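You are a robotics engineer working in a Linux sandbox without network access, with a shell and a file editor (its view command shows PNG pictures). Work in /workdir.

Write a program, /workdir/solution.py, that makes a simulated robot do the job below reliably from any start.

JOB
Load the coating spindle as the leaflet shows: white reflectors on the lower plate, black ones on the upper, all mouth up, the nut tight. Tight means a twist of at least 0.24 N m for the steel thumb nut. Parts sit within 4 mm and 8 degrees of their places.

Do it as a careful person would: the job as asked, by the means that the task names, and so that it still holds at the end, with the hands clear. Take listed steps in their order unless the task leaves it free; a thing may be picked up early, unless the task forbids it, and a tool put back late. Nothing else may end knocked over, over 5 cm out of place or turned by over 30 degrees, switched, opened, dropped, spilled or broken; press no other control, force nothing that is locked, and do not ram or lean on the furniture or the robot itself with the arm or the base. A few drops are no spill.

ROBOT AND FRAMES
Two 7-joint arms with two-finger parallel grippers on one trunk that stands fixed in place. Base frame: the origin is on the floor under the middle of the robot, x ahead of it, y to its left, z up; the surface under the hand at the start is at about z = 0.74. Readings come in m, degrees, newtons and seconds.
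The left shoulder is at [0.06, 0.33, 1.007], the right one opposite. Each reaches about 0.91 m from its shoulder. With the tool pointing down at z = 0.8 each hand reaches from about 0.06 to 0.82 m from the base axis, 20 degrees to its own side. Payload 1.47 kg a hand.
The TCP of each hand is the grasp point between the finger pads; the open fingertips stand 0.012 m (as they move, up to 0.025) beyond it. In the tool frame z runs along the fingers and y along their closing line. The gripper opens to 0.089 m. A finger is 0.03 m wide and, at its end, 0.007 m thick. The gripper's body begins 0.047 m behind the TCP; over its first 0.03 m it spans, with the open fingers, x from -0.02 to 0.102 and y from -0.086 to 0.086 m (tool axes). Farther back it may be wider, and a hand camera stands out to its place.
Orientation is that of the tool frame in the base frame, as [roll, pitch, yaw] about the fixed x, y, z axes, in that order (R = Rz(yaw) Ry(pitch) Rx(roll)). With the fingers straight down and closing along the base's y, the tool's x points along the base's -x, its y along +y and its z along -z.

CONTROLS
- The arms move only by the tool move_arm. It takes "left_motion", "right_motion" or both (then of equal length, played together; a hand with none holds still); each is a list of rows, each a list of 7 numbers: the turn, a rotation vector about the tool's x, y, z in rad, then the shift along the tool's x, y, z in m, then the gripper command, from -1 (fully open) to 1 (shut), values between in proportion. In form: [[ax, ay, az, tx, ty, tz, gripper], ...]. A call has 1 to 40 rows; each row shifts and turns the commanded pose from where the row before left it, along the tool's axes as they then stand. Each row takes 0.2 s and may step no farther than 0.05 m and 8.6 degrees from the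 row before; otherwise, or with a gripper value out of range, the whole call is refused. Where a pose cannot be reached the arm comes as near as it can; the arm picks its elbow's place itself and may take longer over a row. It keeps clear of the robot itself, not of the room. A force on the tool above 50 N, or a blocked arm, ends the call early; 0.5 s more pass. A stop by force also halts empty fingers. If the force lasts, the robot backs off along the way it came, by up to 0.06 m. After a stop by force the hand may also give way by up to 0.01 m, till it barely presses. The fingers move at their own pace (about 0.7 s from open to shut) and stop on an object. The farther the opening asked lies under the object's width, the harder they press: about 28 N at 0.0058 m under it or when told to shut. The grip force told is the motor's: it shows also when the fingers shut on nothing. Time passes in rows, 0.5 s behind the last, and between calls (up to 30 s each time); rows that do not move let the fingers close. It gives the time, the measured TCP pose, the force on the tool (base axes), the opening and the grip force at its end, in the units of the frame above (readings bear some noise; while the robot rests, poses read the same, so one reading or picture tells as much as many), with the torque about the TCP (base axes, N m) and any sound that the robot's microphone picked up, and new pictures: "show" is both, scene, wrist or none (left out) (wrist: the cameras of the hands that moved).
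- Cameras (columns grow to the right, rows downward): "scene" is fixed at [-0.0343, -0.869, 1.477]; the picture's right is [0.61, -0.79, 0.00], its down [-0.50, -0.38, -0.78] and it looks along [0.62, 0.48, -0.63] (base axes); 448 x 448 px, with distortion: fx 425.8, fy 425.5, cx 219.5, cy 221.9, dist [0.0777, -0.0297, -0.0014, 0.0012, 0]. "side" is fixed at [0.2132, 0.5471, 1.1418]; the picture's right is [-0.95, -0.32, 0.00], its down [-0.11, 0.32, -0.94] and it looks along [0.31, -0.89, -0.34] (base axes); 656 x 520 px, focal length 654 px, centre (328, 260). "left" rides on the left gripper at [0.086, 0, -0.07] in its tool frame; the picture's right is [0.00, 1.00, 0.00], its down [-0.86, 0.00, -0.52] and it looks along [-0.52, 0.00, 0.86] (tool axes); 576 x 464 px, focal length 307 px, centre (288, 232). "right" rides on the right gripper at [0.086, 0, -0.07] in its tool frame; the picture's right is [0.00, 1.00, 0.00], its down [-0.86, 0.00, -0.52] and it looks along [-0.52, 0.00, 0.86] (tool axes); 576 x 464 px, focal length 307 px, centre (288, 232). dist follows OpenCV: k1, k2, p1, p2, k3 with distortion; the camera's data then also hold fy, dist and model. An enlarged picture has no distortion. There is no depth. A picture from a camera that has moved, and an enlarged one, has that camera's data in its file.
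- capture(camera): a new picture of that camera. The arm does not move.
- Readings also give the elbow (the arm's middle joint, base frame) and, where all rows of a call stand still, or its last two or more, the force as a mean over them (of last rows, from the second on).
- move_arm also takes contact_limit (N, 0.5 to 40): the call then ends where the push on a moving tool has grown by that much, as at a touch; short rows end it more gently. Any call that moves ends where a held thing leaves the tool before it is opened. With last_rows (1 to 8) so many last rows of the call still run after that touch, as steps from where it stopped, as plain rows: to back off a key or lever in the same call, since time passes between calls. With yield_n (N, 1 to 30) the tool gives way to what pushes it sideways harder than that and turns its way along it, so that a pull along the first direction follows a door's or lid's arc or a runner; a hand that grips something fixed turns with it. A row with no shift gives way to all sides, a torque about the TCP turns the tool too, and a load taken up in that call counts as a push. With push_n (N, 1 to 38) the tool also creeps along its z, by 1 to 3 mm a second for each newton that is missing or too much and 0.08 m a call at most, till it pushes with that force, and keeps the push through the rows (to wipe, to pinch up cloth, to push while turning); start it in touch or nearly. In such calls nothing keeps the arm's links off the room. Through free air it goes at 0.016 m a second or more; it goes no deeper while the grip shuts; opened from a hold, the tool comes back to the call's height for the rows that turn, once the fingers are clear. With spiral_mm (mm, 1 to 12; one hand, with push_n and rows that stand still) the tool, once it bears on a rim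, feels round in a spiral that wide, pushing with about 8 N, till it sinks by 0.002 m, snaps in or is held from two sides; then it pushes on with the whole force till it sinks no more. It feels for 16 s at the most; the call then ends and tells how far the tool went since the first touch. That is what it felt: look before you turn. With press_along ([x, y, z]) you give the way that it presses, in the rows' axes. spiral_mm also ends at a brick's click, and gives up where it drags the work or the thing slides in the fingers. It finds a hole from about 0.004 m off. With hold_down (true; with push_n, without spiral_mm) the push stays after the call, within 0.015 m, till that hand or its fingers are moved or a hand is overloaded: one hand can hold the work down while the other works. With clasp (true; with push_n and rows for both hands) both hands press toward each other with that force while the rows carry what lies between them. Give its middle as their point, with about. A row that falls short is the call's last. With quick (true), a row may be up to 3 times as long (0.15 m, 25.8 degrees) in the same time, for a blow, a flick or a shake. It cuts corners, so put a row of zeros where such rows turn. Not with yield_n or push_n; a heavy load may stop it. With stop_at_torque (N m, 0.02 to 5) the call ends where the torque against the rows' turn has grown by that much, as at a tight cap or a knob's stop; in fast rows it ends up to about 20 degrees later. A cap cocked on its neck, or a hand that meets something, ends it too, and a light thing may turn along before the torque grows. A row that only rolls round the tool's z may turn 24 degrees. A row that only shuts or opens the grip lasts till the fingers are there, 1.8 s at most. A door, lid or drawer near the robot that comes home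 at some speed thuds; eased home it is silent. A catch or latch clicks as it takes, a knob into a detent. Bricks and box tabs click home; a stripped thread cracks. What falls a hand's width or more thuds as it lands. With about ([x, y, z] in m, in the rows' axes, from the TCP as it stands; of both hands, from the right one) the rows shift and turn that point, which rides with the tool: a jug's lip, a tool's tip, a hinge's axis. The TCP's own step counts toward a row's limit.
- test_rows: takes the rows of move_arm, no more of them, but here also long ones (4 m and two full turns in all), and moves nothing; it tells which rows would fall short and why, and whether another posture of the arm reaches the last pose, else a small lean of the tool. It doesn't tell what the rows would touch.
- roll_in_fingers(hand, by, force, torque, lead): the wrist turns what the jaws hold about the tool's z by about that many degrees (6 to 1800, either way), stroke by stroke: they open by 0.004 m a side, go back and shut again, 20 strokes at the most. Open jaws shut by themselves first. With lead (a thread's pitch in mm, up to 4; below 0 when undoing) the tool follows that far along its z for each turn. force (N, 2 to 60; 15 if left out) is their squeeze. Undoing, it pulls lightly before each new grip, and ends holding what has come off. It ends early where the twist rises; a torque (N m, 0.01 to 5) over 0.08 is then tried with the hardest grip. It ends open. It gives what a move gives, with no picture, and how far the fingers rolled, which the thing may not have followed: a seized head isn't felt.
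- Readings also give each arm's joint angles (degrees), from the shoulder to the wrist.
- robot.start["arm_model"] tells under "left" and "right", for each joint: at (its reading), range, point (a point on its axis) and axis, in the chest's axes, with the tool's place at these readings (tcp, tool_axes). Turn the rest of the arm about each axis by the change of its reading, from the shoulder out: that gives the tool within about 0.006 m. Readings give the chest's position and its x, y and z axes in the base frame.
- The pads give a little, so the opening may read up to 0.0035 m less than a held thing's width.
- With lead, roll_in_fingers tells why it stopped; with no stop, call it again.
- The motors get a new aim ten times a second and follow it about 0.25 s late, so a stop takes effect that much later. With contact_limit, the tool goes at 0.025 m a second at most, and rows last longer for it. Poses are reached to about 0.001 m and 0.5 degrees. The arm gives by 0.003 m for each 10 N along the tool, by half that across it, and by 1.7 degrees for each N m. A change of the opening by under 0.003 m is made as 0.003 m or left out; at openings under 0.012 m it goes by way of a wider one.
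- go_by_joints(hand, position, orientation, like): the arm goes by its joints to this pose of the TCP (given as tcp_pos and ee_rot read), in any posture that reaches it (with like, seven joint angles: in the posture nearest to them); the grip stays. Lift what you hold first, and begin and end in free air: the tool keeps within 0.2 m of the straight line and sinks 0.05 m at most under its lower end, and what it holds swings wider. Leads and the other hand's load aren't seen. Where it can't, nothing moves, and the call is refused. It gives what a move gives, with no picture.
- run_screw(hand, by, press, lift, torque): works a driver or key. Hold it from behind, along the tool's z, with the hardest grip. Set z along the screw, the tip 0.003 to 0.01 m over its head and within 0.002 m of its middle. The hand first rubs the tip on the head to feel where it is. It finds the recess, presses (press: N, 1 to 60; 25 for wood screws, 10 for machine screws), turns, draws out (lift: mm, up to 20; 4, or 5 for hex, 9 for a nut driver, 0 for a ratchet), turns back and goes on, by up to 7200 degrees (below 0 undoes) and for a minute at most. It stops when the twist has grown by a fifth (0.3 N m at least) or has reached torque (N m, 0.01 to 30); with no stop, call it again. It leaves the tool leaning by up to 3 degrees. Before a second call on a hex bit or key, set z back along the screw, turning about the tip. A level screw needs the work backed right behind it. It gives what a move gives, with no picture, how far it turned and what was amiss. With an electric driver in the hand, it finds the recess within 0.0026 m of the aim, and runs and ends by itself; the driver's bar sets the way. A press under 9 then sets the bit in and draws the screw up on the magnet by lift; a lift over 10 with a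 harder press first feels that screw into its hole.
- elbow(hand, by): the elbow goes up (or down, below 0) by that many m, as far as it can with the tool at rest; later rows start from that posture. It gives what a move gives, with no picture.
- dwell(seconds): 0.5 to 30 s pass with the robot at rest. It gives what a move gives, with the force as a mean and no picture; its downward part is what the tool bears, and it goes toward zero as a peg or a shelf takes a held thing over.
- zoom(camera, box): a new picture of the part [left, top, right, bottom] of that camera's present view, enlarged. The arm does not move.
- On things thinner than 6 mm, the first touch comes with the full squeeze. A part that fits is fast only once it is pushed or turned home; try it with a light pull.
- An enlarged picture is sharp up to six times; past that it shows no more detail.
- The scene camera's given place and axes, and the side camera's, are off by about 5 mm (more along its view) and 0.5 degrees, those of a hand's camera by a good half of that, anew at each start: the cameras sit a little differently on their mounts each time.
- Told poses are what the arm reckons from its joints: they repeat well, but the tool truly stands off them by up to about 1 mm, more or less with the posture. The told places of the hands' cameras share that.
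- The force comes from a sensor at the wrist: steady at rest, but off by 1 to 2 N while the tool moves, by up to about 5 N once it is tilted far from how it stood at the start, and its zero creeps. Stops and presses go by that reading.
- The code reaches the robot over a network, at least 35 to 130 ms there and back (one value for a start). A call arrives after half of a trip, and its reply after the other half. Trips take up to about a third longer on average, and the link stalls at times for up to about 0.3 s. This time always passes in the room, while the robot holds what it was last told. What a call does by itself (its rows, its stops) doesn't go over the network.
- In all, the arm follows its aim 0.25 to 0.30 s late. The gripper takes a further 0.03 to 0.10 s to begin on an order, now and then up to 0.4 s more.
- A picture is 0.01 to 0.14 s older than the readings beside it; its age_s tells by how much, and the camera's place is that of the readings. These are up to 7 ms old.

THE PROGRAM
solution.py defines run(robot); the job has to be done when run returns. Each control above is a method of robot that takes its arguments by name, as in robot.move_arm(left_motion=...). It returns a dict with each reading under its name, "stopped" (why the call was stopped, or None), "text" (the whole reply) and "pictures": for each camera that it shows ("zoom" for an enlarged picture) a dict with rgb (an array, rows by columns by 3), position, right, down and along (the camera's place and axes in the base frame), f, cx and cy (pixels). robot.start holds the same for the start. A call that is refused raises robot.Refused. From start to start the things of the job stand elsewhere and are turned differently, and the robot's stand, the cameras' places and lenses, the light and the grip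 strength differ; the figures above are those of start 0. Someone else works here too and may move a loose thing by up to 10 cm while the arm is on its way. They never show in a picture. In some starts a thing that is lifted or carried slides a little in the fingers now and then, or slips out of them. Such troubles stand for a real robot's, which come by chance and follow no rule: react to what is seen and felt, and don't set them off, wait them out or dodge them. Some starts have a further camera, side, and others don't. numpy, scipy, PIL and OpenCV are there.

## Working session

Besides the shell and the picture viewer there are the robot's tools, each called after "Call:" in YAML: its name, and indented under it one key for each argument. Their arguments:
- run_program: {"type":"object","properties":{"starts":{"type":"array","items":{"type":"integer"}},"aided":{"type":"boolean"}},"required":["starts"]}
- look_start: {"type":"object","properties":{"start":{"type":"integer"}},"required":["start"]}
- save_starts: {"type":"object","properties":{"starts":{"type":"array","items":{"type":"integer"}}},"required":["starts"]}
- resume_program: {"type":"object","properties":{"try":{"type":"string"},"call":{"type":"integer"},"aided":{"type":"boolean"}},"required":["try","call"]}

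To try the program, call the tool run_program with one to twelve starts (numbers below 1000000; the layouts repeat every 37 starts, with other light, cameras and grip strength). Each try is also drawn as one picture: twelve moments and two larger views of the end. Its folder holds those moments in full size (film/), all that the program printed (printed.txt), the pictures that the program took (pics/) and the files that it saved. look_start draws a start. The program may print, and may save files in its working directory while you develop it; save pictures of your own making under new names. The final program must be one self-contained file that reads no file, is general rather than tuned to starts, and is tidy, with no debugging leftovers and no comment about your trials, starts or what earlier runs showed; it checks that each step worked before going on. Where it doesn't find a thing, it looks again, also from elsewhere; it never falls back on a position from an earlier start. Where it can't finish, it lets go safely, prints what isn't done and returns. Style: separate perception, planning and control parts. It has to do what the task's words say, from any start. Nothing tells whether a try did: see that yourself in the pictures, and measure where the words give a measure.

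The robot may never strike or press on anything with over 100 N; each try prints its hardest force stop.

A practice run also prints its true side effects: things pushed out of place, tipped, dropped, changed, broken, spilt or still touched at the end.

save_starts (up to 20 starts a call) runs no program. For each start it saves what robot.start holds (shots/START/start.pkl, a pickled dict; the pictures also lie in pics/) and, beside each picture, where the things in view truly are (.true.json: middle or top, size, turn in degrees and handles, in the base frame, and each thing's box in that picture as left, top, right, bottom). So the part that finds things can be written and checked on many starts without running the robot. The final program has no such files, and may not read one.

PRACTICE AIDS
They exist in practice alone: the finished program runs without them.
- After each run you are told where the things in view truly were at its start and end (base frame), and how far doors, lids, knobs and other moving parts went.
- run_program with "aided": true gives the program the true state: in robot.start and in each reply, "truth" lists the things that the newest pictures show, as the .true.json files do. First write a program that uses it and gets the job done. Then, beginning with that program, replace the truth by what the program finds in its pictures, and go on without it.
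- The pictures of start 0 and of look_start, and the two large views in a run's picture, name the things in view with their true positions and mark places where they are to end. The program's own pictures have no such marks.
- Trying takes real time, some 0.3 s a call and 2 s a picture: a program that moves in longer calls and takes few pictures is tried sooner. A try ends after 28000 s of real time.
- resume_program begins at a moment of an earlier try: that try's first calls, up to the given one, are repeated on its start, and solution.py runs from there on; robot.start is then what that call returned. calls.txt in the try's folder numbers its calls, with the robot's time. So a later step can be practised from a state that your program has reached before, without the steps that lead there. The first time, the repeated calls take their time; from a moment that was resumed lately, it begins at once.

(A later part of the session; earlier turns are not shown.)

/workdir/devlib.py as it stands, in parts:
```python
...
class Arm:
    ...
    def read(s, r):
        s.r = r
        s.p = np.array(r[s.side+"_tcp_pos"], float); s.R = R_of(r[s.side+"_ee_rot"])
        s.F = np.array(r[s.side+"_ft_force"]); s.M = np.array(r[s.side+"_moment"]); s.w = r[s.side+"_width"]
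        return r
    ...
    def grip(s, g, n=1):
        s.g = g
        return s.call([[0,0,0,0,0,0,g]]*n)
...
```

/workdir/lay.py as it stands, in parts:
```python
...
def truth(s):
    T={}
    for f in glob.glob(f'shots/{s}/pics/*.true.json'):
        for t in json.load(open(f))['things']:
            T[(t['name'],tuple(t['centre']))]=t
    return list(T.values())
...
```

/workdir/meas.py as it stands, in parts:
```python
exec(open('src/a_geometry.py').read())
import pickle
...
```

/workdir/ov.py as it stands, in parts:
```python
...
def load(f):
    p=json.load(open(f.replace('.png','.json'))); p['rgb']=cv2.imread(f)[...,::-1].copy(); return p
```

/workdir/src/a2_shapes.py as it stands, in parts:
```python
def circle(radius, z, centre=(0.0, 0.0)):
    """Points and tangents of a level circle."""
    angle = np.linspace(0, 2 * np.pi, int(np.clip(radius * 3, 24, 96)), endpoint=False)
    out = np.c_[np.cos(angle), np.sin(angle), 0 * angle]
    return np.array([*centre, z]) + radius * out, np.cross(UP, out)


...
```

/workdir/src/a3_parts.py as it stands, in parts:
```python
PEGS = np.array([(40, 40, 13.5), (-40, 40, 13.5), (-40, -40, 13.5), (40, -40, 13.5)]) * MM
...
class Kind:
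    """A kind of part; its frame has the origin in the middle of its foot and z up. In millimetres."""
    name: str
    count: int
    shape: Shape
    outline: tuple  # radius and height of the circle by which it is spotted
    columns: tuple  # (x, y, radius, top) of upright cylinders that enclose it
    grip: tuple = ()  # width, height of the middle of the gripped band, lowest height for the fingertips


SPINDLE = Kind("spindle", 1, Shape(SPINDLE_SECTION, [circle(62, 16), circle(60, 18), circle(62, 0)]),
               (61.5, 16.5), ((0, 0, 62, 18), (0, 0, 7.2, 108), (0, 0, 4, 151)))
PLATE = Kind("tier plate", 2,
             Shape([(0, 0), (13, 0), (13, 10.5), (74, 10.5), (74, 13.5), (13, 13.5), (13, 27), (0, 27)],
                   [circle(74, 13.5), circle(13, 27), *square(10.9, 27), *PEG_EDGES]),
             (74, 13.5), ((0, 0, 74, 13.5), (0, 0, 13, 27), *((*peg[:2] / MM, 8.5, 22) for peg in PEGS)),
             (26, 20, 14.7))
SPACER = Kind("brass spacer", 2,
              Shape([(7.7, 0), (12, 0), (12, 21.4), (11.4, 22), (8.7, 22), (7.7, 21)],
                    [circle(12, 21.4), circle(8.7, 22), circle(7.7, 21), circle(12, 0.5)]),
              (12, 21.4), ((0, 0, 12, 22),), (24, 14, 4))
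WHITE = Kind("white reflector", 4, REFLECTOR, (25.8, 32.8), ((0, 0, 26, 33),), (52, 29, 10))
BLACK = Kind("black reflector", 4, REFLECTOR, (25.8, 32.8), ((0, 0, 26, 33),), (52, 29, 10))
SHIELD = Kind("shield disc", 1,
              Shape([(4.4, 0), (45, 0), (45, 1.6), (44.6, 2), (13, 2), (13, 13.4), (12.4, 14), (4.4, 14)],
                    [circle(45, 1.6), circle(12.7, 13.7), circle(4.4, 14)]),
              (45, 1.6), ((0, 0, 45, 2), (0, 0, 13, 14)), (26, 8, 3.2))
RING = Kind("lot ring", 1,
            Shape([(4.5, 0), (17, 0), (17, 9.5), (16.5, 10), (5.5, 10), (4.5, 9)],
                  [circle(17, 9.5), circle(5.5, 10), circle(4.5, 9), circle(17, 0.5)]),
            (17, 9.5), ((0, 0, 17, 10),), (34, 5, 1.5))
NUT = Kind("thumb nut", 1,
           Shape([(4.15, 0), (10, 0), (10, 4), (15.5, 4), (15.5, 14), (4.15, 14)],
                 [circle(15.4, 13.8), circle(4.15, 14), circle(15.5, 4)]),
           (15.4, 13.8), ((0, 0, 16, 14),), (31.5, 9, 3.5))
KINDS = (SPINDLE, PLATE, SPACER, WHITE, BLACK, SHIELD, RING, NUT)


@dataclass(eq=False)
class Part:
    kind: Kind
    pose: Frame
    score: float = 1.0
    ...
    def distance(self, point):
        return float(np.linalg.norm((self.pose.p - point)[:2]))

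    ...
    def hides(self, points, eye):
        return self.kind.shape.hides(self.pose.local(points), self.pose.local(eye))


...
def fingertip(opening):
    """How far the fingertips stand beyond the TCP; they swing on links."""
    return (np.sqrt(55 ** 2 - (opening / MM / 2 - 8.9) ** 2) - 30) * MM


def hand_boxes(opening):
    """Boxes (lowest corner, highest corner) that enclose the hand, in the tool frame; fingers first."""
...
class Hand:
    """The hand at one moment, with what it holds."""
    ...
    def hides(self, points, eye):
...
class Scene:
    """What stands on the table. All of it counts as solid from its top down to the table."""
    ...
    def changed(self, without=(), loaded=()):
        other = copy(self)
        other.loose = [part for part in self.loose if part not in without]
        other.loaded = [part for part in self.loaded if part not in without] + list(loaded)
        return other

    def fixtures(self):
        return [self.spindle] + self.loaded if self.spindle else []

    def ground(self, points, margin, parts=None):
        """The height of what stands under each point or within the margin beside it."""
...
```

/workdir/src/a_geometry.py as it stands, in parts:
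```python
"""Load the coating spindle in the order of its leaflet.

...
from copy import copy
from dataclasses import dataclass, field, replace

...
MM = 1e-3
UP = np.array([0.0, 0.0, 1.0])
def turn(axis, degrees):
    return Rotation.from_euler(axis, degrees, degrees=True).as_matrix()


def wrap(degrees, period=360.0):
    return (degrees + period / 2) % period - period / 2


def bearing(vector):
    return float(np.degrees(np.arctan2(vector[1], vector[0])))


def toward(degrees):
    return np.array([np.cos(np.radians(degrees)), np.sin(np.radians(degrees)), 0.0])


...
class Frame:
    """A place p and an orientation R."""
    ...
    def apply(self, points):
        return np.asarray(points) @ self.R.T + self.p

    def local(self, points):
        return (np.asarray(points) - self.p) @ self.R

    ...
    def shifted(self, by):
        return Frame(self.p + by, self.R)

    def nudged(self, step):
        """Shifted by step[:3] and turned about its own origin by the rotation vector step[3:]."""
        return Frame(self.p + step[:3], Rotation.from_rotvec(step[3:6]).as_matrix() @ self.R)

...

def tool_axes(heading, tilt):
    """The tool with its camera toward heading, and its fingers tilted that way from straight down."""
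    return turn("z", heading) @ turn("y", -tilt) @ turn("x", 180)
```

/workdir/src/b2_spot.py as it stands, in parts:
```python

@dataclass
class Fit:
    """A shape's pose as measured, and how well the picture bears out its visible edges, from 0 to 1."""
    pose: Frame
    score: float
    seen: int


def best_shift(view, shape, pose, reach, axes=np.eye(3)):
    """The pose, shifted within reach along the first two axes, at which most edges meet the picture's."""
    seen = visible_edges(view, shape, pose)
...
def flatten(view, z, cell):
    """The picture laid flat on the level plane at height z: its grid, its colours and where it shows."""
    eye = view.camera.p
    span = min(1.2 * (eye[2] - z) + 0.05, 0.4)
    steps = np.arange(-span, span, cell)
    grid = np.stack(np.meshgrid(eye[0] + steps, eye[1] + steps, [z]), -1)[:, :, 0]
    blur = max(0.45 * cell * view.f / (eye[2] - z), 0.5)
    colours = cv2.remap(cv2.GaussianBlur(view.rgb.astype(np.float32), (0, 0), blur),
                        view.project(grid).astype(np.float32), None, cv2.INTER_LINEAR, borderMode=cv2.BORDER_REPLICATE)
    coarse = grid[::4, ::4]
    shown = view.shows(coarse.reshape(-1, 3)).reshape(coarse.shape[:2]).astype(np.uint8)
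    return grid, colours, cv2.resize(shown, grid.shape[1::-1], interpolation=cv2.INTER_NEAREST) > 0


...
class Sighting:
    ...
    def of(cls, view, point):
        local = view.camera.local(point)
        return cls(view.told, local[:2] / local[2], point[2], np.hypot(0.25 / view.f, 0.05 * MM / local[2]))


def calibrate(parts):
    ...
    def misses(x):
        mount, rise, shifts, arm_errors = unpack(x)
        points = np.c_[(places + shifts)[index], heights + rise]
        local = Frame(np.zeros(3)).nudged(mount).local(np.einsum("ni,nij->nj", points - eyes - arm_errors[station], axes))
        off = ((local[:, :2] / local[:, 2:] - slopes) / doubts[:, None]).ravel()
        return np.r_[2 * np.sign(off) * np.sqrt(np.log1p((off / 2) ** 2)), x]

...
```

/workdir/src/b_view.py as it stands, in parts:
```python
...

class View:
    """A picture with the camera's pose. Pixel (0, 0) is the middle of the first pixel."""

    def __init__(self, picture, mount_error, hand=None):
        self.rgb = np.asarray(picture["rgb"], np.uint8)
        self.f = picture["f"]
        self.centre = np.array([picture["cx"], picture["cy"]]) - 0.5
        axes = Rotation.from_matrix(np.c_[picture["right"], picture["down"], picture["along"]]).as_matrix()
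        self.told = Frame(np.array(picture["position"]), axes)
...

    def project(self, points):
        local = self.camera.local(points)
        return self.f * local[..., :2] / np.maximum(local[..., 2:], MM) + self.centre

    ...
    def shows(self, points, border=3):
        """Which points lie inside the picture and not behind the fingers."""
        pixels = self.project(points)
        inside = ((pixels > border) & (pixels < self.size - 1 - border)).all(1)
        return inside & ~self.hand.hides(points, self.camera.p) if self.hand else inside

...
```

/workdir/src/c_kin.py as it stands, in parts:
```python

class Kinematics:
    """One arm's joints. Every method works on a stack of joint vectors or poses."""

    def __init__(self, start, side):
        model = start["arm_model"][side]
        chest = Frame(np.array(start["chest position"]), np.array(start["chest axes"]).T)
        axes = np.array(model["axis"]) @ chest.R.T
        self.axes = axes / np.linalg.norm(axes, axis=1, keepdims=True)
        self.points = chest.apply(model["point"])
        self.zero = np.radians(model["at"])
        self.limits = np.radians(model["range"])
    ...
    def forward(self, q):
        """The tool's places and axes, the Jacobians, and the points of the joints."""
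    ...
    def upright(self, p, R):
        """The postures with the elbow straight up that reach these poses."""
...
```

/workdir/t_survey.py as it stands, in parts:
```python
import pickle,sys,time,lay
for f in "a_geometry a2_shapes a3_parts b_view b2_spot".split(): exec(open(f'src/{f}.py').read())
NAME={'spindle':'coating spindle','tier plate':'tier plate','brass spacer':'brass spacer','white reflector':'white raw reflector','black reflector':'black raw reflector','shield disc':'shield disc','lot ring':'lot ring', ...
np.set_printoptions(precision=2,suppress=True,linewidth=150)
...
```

View /workdir/m.png

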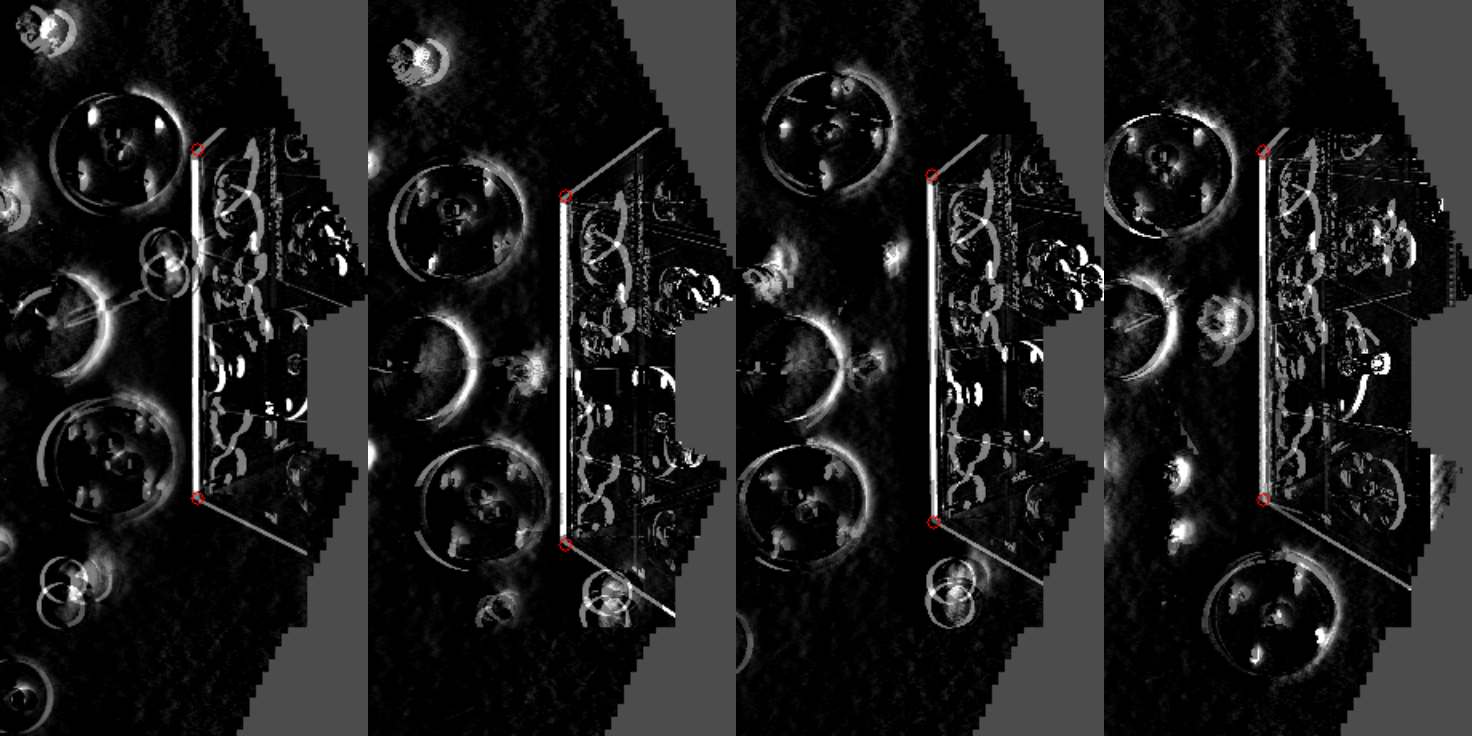

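```bash
cd /workdir && python3 - <<'E'
s=open('src/b_view.py').read()
old=s[s.index("class View:"):s.index("    def project")]
new='''@dataclass
class Camera:
    """A pinhole camera on a hand. Pixel (0, 0) is the middle of the first pixel."""
    pose: Frame
    f: float
    centre: np.ndarray
    size: np.ndarray
    hand: Hand

'''
s=s.replace(old,new).replace("self.camera.local","self.pose.local").replace("self.camera.p","self.pose.p").replace("view.camera.p","view.pose.p")
s=s.replace('''        return inside & ~self.hand.hides(points, self.pose.p) if self.hand else inside
''','''        return inside & ~self.hand.hides(points, self.pose.p)


class View(Camera):
    """A picture, with the camera that took it."""

    def __init__(self, picture, hand, mount_error):
        self.rgb = np.asarray(picture["rgb"], np.uint8)
        axes = Rotation.from_matrix(np.c_[picture["right"], picture["down"], picture["along"]]).as_matrix()
        self.told = Frame(np.array(picture["position"]), axes)
        super().__init__(self.told @ ORIGIN.nudged(mount_error), picture["f"],
                         np.array([picture["cx"], picture["cy"]]) - 0.5, np.array(self.rgb.shape[1::-1]), hand)
        self.table_colour = np.median(self.rgb[:self.size[1] * 5 // 8:4, ::4].reshape(-1, 3), axis=0)
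        self.gradients = {}
''')
open('src/b_view.py','w').write(s)
s=open('src/b2_spot.py').read()
s=s.replace("view.camera.local","view.pose.local").replace("view.camera.p","view.pose.p").replace("Frame(np.zeros(3)).nudged","ORIGIN.nudged")
open('src/b2_spot.py','w').write(s)
s=open('src/a_geometry.py').read()
s=s.replace('''def tool_axes(heading, tilt):
    """The tool with its camera toward heading, and its fingers tilted that way from straight down."""
    return turn("z", heading) @ turn("y", -tilt) @ turn("x", 180)
''','''ORIGIN = Frame(np.zeros(3))


def tool_axes(heading, tilt):
    """The tool with its camera toward heading, and its fingers tilted that way from straight down."""
    angles = np.stack(np.broadcast_arrays(180.0, -np.asarray(tilt), heading), -1)
    return Rotation.from_euler("xyz", angles, degrees=True).as_matrix()


def heading_and_tilt(R):
    return bearing(R[:, 1]) + 90, float(np.degrees(np.arctan2(R[2, 0], -R[2, 2])))
''')
s=s.replace('''    return np.array([np.cos(np.radians(degrees)), np.sin(np.radians(degrees)), 0.0])''','''    angle = np.radians(degrees)
    return np.stack([np.cos(angle), np.sin(angle), 0 * angle], -1)''')
open('src/a_geometry.py','w').write(s)
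s=open('src/a3_parts.py').read()
s=s.replace("grip: tuple = ()  # width, height of the middle of the gripped band, lowest height for the fingertips","grip: tuple = ()  # width, lowest height for the fingertips, how far above that they may cross the axis")
for a,b in (("(26, 20, 14.7)","(26, 14.9, 3)"),("(24, 14, 4)","(24, 4, 4)"),("(52, 29, 10)","(52, 12, 12)"),("(26, 8, 3.2)","(26, 3.4, 2.5)"),("(34, 5, 1.5)","(34, 1.5, 2)"),("(31.5, 9, 3.5)","(31.5, 3.5, 2.5)")):
    assert a in s; s=s.replace(a,b)
s=s.replace('''KINDS = (SPINDLE, PLATE, SPACER, WHITE, BLACK, SHIELD, RING, NUT)
''','''KINDS = (SPINDLE, PLATE, SPACER, WHITE, BLACK, SHIELD, RING, NUT)

# The leaflet's steps: each part, the height of its foot on the spindle in millimetres, and its peg if it has one.
STEPS = [(PLATE, 18, None), (SPACER, 45, None), *((WHITE, 31.5, peg) for peg in range(4)),
         (PLATE, 67, None), (SPACER, 94, None), *((BLACK, 80.5, peg) for peg in range(4)),
         (SHIELD, 116, None), (RING, 130, None), (NUT, 140, None)]
''')
s=s.replace('''    def fixtures(self):''','''    def next_seat(self):
        """The kind of part that the leaflet asks for next, and the pose in which it is to sit."""
        kind, height, peg = STEPS[len(self.loaded)]
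        if peg is None:
            return kind, self.spindle.pose.shifted(height * MM * UP)
        plate = [part for part in self.loaded if part.kind is PLATE][-1]
        return kind, Frame(plate.pose.apply(PEGS[peg]))

    def fixtures(self):''')
open('src/a3_parts.py','w').write(s)
s=open('src/c_kin.py').read()
s=s.replace("\n\nclass Kinematics:","\n\n# ======================================================================================== planning\n\nclass Kinematics:",1)
open('src/c_kin.py','w').write(s)
E
cat > src/d_plan.py <<'E'


TILTS = np.array([0.0, 15, 25, 35, 44, 52])
HEADINGS = np.arange(-180.0, 180, 15)
FINGER_GAP = 7 * MM
HOVER = 0.06
LINK_RADIUS = 0.06


@lru_cache(maxsize=None)
def hand_underside(*openings):
    """Points on the faces of the hand that can come down on something, in the tool frame."""
    points = []
    for low, high in np.unique(np.vstack([hand_boxes(opening) for opening in openings]), axis=0):
        x, y, z = (np.linspace(a, b, int((b - a) / (9 * MM)) + 2) for a, b in zip(low, high))
        points += [np.stack(np.meshgrid(*face), -1).reshape(-1, 3) for face in ((x, y, z[-1:]), (x[:1], y, z))]
    return np.vstack(points)


def part_underside(part):
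    radii = np.arange(part.kind.shape.radius / MM, 0, -9)
    return part.pose.apply(np.vstack([circle(radius, 0)[0][::2] for radius in radii]) * MM)


def grip_place(kind, place, heading, tilt):
    """Where the TCP stands to hold an upright part, with the fingers' lowest corner as low as it may go."""
    width, floor, rise = np.array(kind.grip) * MM
    sin, cos, tip = np.sin(np.radians(tilt)), np.cos(np.radians(tilt)), fingertip(width)
    corner_behind = np.minimum(np.maximum(15 * cos - 10 * sin, 3) * MM, rise * cos / np.maximum(sin, 1e-6))
    ahead, up = 15 * MM * cos - tip * sin - corner_behind, floor + 15 * MM * sin + tip * cos
    return place + ahead[..., None] * toward(heading) + up[..., None] * UP


def grip_pose(kind, place, heading, tilt):
    return Frame(grip_place(kind, place, heading, tilt), tool_axes(heading, tilt))


def upper_hull(heights):
    """The lowest profile without dips that lies on or above the heights."""
    steps, corners = np.arange(len(heights)), [0]
    while corners[-1] < steps[-1]:
        i = corners[-1]
        corners.append(i + 1 + np.argmax((heights[i + 1:] - heights[i]) / (steps[i + 1:] - i)))
    return np.interp(steps, corners, heights[corners])


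@dataclass
class Transfer:
    """Takes a part to a pose; the hand keeps its tilt, so that the part stays upright."""
    part: Part
    to: Frame
    tilt: float
    pick_heading: float
    place_heading: float
    cost: float
    loads: bool


class Planner:
    """Chooses grips and routes for one arm. The hand comes down and goes up vertically."""

    def __init__(self, kinematics):
        self.kinematics = kinematics

    def postures(self, scene, p, R):
        """The postures for these poses, whether they are reached, and how far the links must rise to be clear."""
        q, reached = self.kinematics.upright(p, R)
        joints = self.kinematics.forward(q)[3]
        elbow, wrist, palm = joints[:, 3], joints[:, 5], p - 0.17 * R[:, :, 2]
        links = np.vstack([np.linspace(elbow, wrist, 9), np.linspace(wrist, palm, 4)]).swapaxes(0, 1)
        lift = np.maximum(scene.lift(links, LINK_RADIUS), scene.table + LINK_RADIUS - links[..., 2].min(1))
        return q, reached & (np.hypot(*wrist.T[:2]) > 0.22), lift

    def grip_costs(self, scene, kind, place, turned=0.0):
        """For each tilt and heading, how awkward it is to hold such a part there; infinite where it can't be."""
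        tilt, heading = (grid.ravel() for grid in np.meshgrid(TILTS, HEADINGS + turned, indexing="ij"))
        p, R = grip_place(kind, place, heading, tilt), tool_axes(heading, tilt)
        q, reached, lift = self.postures(scene, p, R)
        q_above, reached_above = self.kinematics.upright(p + (HOVER + 0.02) * UP, R)
        able = np.flatnonzero(reached & reached_above & (lift < 0) & (np.abs(q - q_above).max(1) < 0.7))
        costs = np.full(len(p), np.inf)
        if len(able):
            width = kind.grip[0] * MM
            points = p[able, None] + hand_underside(width, width + 2 * FINGER_GAP) @ R[able].swapaxes(1, 2)
            tight = [scene.lift(points, margin * MM) > 0 for margin in (2.5, 6, 12)]
            slack = np.minimum(self.kinematics.slack(q[able]), self.kinematics.slack(q_above[able]))
            straight_wrist = np.degrees(np.minimum(np.abs(q[able, 5]), np.abs(q_above[able, 5])))
            costs[able] = (np.where(tight[0], np.inf, 4 * tight[1] + 1.5 * tight[2]) + np.abs(q[able, 6]) / 2
                           + np.maximum(20 - slack, 0) / 5 + np.maximum(18 - straight_wrist, 0) / 3)
        return costs.reshape(len(TILTS), len(HEADINGS))

    def transfer(self, scene, part, to, loads):
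        """The best way to take the part to that pose with one grip, or None."""
        others, keyed = scene.changed(without=[part]), loads and part.kind is PLATE
        turned = to.yaw - part.pose.yaw if keyed else 0.0
        picks, places = self.grip_costs(others, part.kind, part.pose.p), self.grip_costs(others, part.kind, to.p, turned)
        costs = picks[:, :, None] + places[:, None, :] + (TILTS[:, None, None] / 25) ** 2
        if keyed:
            costs[:, (HEADINGS[:, None] - HEADINGS) % 90 != 0] = np.inf
        if loads and part.kind is NUT:
            costs[1:] = np.inf
        tilt, pick, place = np.unravel_index(costs.argmin(), costs.shape)
        if np.isfinite(costs.min()):
            return Transfer(part, to, TILTS[tilt], HEADINGS[pick], HEADINGS[place] + turned, costs.min(), loads)
        return None

    def free_spots(self, scene, part, middle):
        """Roomy places on the table, well within reach and away from the spindle, nearest to the middle first."""
        out, swing = np.meshgrid(np.arange(0.38, 0.63, 0.03), np.arange(-50, 51, 3))
        spots = self.kinematics.shoulder + out.reshape(-1, 1) * toward(swing.ravel())
        spots[:, 2] = scene.table
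        radius = part.kind.shape.radius
        roomy = scene.changed(without=[part]).ground(spots, max(radius + 0.02, 0.055)) == 0
        apart = np.linalg.norm(spots - scene.spindle.pose.p, axis=1) > radius + 0.15
        spots = spots[roomy & apart & (spots[:, 0] > 0.33 + radius)]
        return spots[np.argsort(np.linalg.norm(spots - middle, axis=1))]

    def set_aside(self, scene, part):
        """The best way to take the part to a place where it is easy to take again, or None."""
        for spot in self.free_spots(scene, part, part.pose.p)[:12]:
            move = part.distance(spot) > 0.03 and self.transfer(scene, part, Frame(spot), loads=False)
            if move:
                return move
        return None

    def next_move(self, scene):
        """The transfer that loads the next part; failing that, one that brings such a part to a better place."""
        kind, seat = scene.next_seat()
        parts = [part for part in scene.loose if part.kind is kind]
        moves = [self.transfer(scene, part, seat, loads=True) for part in parts]
        if not any(moves):
            moves = [self.set_aside(scene, part) for part in parts]
        return min(filter(None, moves), default=None,
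                   key=lambda move: move.cost + 10 * move.part.distance(scene.spindle.pose.p))

    def hemmed_in(self, scene):
        """The loose parts that would be in the way of the load, or out of reach beside it when their turn comes."""
        parts, later = [], scene
        while len(later.loaded) < len(STEPS):
            kind, seat = later.next_seat()
            if all(step[0] is not kind for step in STEPS[len(later.loaded) + 1:]):
                for part in later.loose:
                    gap = part.distance(scene.spindle.pose.p) - part.kind.shape.radius
                    if part.kind is kind and gap < 0.2:
                        costs = self.grip_costs(later.changed(without=[part]), kind, part.pose.p)
                        if gap < 0.068 or not np.isfinite(costs).any():
                            parts.append(part)
                later = later.changed(without=[part for part in later.loose if part.kind is kind])
            later = later.changed(loaded=[Part(kind, seat)])
        return parts

    def polar(self, pose):
        """Distance and bearing from the shoulder, height, heading against that bearing, and tilt."""
        out, (heading, tilt) = pose.p - self.kinematics.shoulder, heading_and_tilt(pose.R)
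        return np.array([np.hypot(*out[:2]), bearing(out), pose.p[2], wrap(heading - bearing(out)), tilt])

    def route(self, scene, hand, joints, goal):
        """Poses that lead the hand up, over all that stands in the way and down to the goal; or None."""
        first, last = self.polar(hand.pose), self.polar(goal)
        wound = -self.kinematics.sense * np.degrees(joints[6])
        first[3] = wound + wrap(first[3] - wound)
        underside = hand_underside(round(hand.opening, 3))
        if hand.held:
            underside = np.vstack([underside, hand.pose.local(part_underside(hand.held))])
        best, best_cost = None, np.inf
        for nearest, farthest in ((0.0, 1.0), (0.5, 0.68), (0.45, 0.55)):
            stops = np.array([first, first, last, last])
            stops[1:3, 0] = stops[1:3, 0].clip(nearest, farthest)
            counts = np.abs(np.diff(stops, axis=0) / [0.012, 1, 0.03, 4, 4]).max(1).astype(int) + 1
            track = np.vstack([*(np.linspace(a, b, n, endpoint=False) for a, b, n in zip(stops, stops[1:], counts)), last])
            p = self.kinematics.shoulder + track[:, :1] * toward(track[:, 1])
            p[:, 2], R = track[:, 2], tool_axes(track[:, 1] + track[:, 3], track[:, 4])
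            points = p[:, None] + underside @ R.swapaxes(1, 2)
            lift = np.maximum(scene.lift(points, 0.018), scene.table + 0.025 - points[..., 2].min(1))
            for _ in range(3):
                p[:, 2] = upper_hull(p[:, 2] + np.maximum(lift, 0))
                q, reached, lift = self.postures(scene, p, R)
                lift = np.where(lift > 0, lift + 0.01, 0)
                if not lift.any():
                    break
            able = reached[3:].all() and not lift.any() and np.abs(np.diff(q[3:], axis=0)).max(initial=0) < 0.45
            cost = np.abs(np.diff(q, axis=0)).max(1).sum() + 20 * p[:, 2].max()
            if able and cost < best_cost:
                best, best_cost = [Frame(*pose) for pose in zip(p, R)], cost
        return best
E
sed -i 's/^from dataclasses import dataclass, field, replace/from dataclasses import dataclass, field, replace\nfrom functools import lru_cache/' src/a_geometry.py
cat > t_plan.py <<'E'
import pickle,sys,time,lay
for f in "a_geometry a2_shapes a3_parts b_view b2_spot c_kin d_plan".split(): exec(open(f'src/{f}.py').read())
NAME={'spindle':'coating spindle','tier plate':'tier plate','brass spacer':'brass spacer','white reflector':'white raw reflector','black reflector':'black raw reflector','shield disc':'shield disc','lot ring':'lot ring','thumb nut':'steel thumb nut'}
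KIND={NAME[k.name]:k for k in KINDS}
for s in map(int,sys.argv[1:]):
    T=lay.truth(s); st=pickle.load(open(f'shots/{s}/start.pkl','rb'))
    sc=Scene(0.74)
    P=[Part(KIND[t['name']],Frame(np.r_[t['centre'][:2],0.74],turn('z',t['yaw']))) for t in T if t['name'] in KIND]
    sp=[p for p in P if p.kind is SPINDLE]
    if len(P)<16: print(s,'incomplete',len(P)); continue
    sc.spindle=sp[0]; sc.loose=[p for p in P if p.kind is not SPINDLE]; sc.leaflet=Frame(sp[0].pose.p+[0.187,0,0])
    pl=Planner(Kinematics(st,'right')); t0=time.time()
    cur=Frame(np.array([0.5,-0.33,1.0]),tool_axes(0,30)); out=[]
    def go(goal,w,held=None,scene=None):
        global cur
        q=pl.kinematics.upright(cur.p[None],cur.R[None])[0][0]
        r=pl.route(scene or sc,Hand(cur,w,held),q,goal); cur=goal
        return '' if r else '!'
    def do(m):
        global sc
        k=m.part.kind; w=k.grip[0]*MM
        g=grip_pose(k,m.part.pose.p,m.pick_heading,m.tilt); a=go(g.shifted(HOVER*UP),w+0.014)
        globals()['cur']=g
        sc=sc.changed(without=[m.part]); e=grip_pose(k,m.to.p,m.place_heading,m.tilt)
        b=go(e.shifted(0.02*UP),w,m.part); globals()['cur']=e
        if m.loads: sc=sc.changed(loaded=[Part(k,m.to)])
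        else: sc.loose=sc.loose+[Part(k,m.to)]
        out.append(f"{'' if m.loads else 'R:'}{k.name.split()[0][:3]}{a}{m.tilt:.0f}{b}({m.cost:.0f})")
    for p in pl.hemmed_in(sc):
        m=pl.set_aside(sc,p)
        if m: out.append('H'); do(m)
        else: out.append('HX'+p.kind.name)
    for i in range(25):
        if len(sc.loaded)==15: break
        m=pl.next_move(sc)
        if not m: out.append('FAIL '+sc.next_seat()[0].name+str([p.pose.p[:2] for p in sc.loose if p.kind is sc.next_seat()[0]])); break
        do(m)
    print(s,f'{time.time()-t0:.0f}s',' '.join(out),flush=True)
E
python3 t_plan.py 0 1 2 5 6 7
```

```text
0 5s tie35(9) bra35(9) whi0(2) whi15(3) whi0(2) whi0(2) tie15(6) bra0(6) bla0(2) bla0(2) bla0(2) bla15(2) shi0(6) lot0(6) thu0(6)
1 6s H R:bla15(1) tie35(9) bra35!(9) whi0(2) whi0(2) whi0(2) whi52!(8) tie!0(6) bra0(6) bla0(2) bla0(2) bla0(2) bla0(2) shi0(6) lot15(6) R:thu15(1) thu0(6)
2 5s tie35(9) bra35(10) whi0(2) whi0(2) whi0(2) whi0(2) tie0(6) bra0(6) bla0(2) bla0(2) bla0(2) bla0(2) shi0(6) lot0(6) R:thu15(0) thu0(6)
5 5s tie35(9) bra35(10) whi0(2) whi0(2) whi0(2) whi15(2) tie0(6) bra0(6) bla0(2) bla0(2) bla0(2) bla0(3) shi0(6) lot0(6) thu0(6)
6 5s tie35(9) bra35(9) whi0(2) whi15(3) whi0(2) whi44(7) tie0(6) bra0(6) bla0(2) bla0(2) bla0(2) bla15(2) shi0(6) lot0(6) thu0(6)
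7 incomplete 15
```

```bash
cd /workdir && python3 - <<'E'
s=open('t_plan.py').read()
s=s.replace("    if len(P)<16: print(s,'incomplete',len(P)); continue\n","""    if not sp:
        best=max([(min(p.distance(np.array([x,y,0]))-p.kind.shape.radius for p in P),x,y) for x in (0.61,0.66) for y in (-0.34,-0.39,-0.44)])
        sp=[Part(SPINDLE,Frame(np.array([best[1],best[2],0.74])))]; P+=sp
    if len(P)<16: print(s,'incomplete',len(P))
""")
open('t_plan.py','w').write(s)
E
(python3 t_plan.py $(seq 0 18) > /tmp/a.txt & python3 t_plan.py $(seq 19 36) > /tmp/b.txt; wait); cat /tmp/a.txt /tmp/b.txt | sed -E 's/ (whi|bla)0\([23]\)//g; s/ (tie|bra|shi|lot|thu)0\(6\)//g'
```

```text
0 5s tie35(9) bra35(9) whi15(3) tie15(6) bla15(2)
1 6s H R:bla15(1) tie35(9) bra35!(9) whi52!(8) tie!0(6) lot15(6) R:thu15(1)
2 5s tie35(9) bra35(10) R:thu15(0)
3 5s tie35(9) bra35(9) bra0(7) R:thu25(2)
4 4s tie35(9) bra35(10)
5 5s tie35(9) bra35(10) whi15(2)
6 5s tie35(9) bra35(9) whi15(3) whi44(7) bla15(2)
7 6s tie35(9) bra35(9) bla15(2) lot15(6) R:thu44!(4) thu!0(6)
8 5s tie35(9) bra35(10) shi25(7)
9 5s tie35(9) bra!44!(9) whi15(4) whi44(7)
10 5s tie35(9) bra35(10) lot15(6) thu0(7)
11 5s tie35(9) bra35(9) R:thu15(0)
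12 5s tie35(9) bra!44!(9) tie25(7) R:thu44!(5) thu!0(6)
13 4s tie35(9) bra35(10) whi15(2) shi15(6)
14 5s H R:bla15(1) tie35(9) bra35(9) whi25(3) bla15(2) R:thu35(3)
15 4s tie35(9) bra35(9) whi35(6)
16 5s tie35(9) bra35(9) whi25(3) tie15(6) bla15(2)
17 5s tie35(9) bra35(9) tie15(6) bla15(2) lot35(8) R:thu52!(7) thu!0(6)
18 4s tie35(9) bra35(9) whi15(2) tie15(6) bra0(8) bla15(2) R:thu15(1)
19 5s tie35(9) bra!44!(9) shi15(6)
20 4s tie35(9) bra35(9) whi44!(6) tie15(6) bla35(4) R:thu15(0)
21 4s tie35(9) bra35(9) whi25(4) tie15(6) bla15(2) R:thu44!(10) thu!0(6)
22 5s H R:thu0(0) tie35(9) bra35(9) whi44!(7) tie!15(6) bra15(7)
23 5s tie35(9) bra35(9) whi15(2) tie15(6) R:thu25(2)
24 6s tie35(9) bra!44!(9) whi!0(2) R:thu25(2)
25 4s tie35(9) bra35(9) bra15(6) bla35(4)
26 5s tie35(9) bra35(9) bla15(3) bla15(2) lot25(8)
27 6s tie35(9) bra35(10) bra15(7) bla25(3) lot15(6) R:thu25(4)
28 5s tie35(9) bra!44!(9) whi15(2) R:thu15(0)
29 5s tie35(9) bra35(9) bla15(2) lot!44(9) R:thu25(2)
30 5s tie35(9) bra!35(9) lot15(6) R:thu25(2)
31 6s tie35(9) bra35(9) R:thu52!(6) thu!0(6)
32 5s tie35(9) bra35(9) tie15(6) bra15(7)
33 5s tie35(9) bra35(9) bra0(7)
34 5s tie35(9) bra!44!(9) whi25(3) bra15(8) lot25(7)
35 5s tie35(9) bra35!(9) whi15(2) tie15(6) bra0(9) lot15(6) R:thu44!(5) thu!0(6)
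36 5s tie35(9) bra35(9) tie15(6) bla15(2)
```

```bash
cd /workdir && python3 - <<'E'
s=open('src/d_plan.py').read()
old=s[s.index("        tilt, pick, place = np.unravel_index"):s.index("    def free_spots")]
new='''        for _ in range(12):
            tilt, pick, place = np.unravel_index(costs.argmin(), costs.shape)
            if np.isinf(costs.min()):
                break
            move = Transfer(part, to, TILTS[tilt], HEADINGS[pick], HEADINGS[place] + turned, costs.min(), loads)
            if self.route(others, Hand(move.pick(), part.kind.grip[0] * MM, part), move.place()):
                return move
            costs[tilt, max(pick - 1, 0):pick + 2, max(place - 1, 0):place + 2] += 3
        return None

'''
s=s.replace(old,new)
s=s.replace('''    loads: bool

''','''    loads: bool

    def pick(self):
        return grip_pose(self.part.kind, self.part.pose.p, self.pick_heading, self.tilt)

    def place(self):
        return grip_pose(self.part.kind, self.to.p, self.place_heading, self.tilt)

''')
s=s[:s.index("    def route(")]+'''    def tracks(self, first, last):
        """Ways from one set of polar values to another: the direct one, then detours."""
        yield [first, last]
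        tilt = min(first[4], last[4]) if abs(first[4] - last[4]) < 6 else min(first[4], last[4], 25)
        for out in (0.66, 0.55, 0.75):
            for swing in ((first[3] + last[3]) / 2, last[3], first[3]):
                yield [first, np.array([out, (first[1] + last[1]) / 2, (first[2] + last[2]) / 2, swing, tilt]), last]
            yield [first, np.r_[out, first[1:4], tilt], np.r_[out, last[1:4], tilt], last]

    def route(self, scene, hand, goal, wound=0.0):
        """Poses that lead the hand up, over all that stands in the way, and to above the goal; or None.

        wound tells which way round the last joint stands when the camera faces the robot.
        """
        first, last = self.polar(hand.pose), self.polar(goal)
        first[3] = wound + wrap(first[3] - wound)
        underside = hand_underside(round(hand.opening, 3))
        if hand.held:
            underside = np.vstack([underside, hand.pose.local(part_underside(hand.held))])
        best = None
        for stops in self.tracks(first, last):
            poses = self.lifted_track(scene, stops, underside)
            if poses and (best is None or max(pose.p[2] for pose in poses) < max(pose.p[2] for pose in best) - 0.01):
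                best = poses
            if best and max(pose.p[2] for pose in best) < max(first[2], last[2], scene.table + 0.22) + 0.01:
                break
        return best

    def lifted_track(self, scene, stops, underside):
        """The poses along a track, each as high as it needs to be; None if the arm can't follow them smoothly."""
        counts = np.abs(np.diff(stops, axis=0) / [0.012, 1, 0.03, 4, 4]).max(1).astype(int) + 1
        track = np.vstack([np.linspace(a, b, n, endpoint=False) for a, b, n in zip(stops, stops[1:], counts)] + stops[-1:])
        p = self.kinematics.shoulder + track[:, :1] * toward(track[:, 1])
        p[:, 2], R = track[:, 2], tool_axes(track[:, 1] + track[:, 3], track[:, 4])
        points = p[:, None] + underside @ R.swapaxes(1, 2)
        lift = np.maximum(scene.lift(points, 0.018), scene.table + 0.025 - points[..., 2].min(1))
        for _ in range(3):
            p[:, 2] = upper_hull(p[:, 2] + np.maximum(lift, 0))
            q, reached, lift = self.postures(scene, p, R)
            lift = np.where(lift > 0, lift + 0.01, 0)
            if not lift.any():
                smooth = np.abs(np.diff(q[3:], axis=0)).max(initial=0) < 0.35
                return [Frame(*pose) for pose in zip(p, R)] if smooth and reached[3:].all() else None
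        return None
'''
open('src/d_plan.py','w').write(s)
s=open('t_plan.py').read()
s=s.replace("r=pl.route(scene or sc,Hand(cur,w,held),q,goal)","r=pl.route(scene or sc,Hand(cur,w,held),goal)")
open('t_plan.py','w').write(s)
E
(python3 t_plan.py $(seq 0 18) > /tmp/a.txt & python3 t_plan.py $(seq 19 36) > /tmp/b.txt; wait); cat /tmp/a.txt /tmp/b.txt | sed -E 's/ (whi|bla)(0|15)\([23]\)//g; s/ (tie|bra|shi|lot|thu)(0|15)\([67]\)//g; s/tie35\(9\) bra35\((9|10)\)//'
```

```text
0 5s 
1 8s H R:bla15(1)  whi52(13) R:thu15(1)
2 4s  R:thu15(0)
3 5s  R:thu25(2)
4 4s 
5 4s 
6 6s  whi44(7)
7 5s  R:thu35(4)
8 5s  shi25(7)
9 5s  whi15(4) whi44(7)
10 5s 
11 4s  R:thu15(0)
12 5s  tie25(7) R:thu44(6)
13 4s 
14 4s H R:bla15(1)  whi25(3) R:thu35(3)
15 4s  whi35(6)
16 5s  whi25(3)
17 4s  lot35(8) R:thu52(8)
18 4s  bra0(8) R:thu15(1)
19 5s tie35(9) bra!44(9)
20 4s  whi44(7) bla35(4) R:thu15(0)
21 4s  whi25(4) R:thu44(11)
22 5s H R:thu0(0)  whi44(8)
23 5s  R:thu25(2)
24 5s  R:thu25(2)
25 4s  bla35(4)
26 5s  lot25(8)
27 5s  bla25(3) R:thu25(4)
28 4s tie35(9) bra44(9) R:thu15(0)
29 4s  lot!44(9) R:thu25(2)
30 4s  R:thu25(2)
31 5s  R:thu52(7)
32 5s 
33 5s 
34 5s  whi25(3) bra15(8) lot25(7)
35 5s  bra0(9) R:thu44(6)
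36 5s 
```

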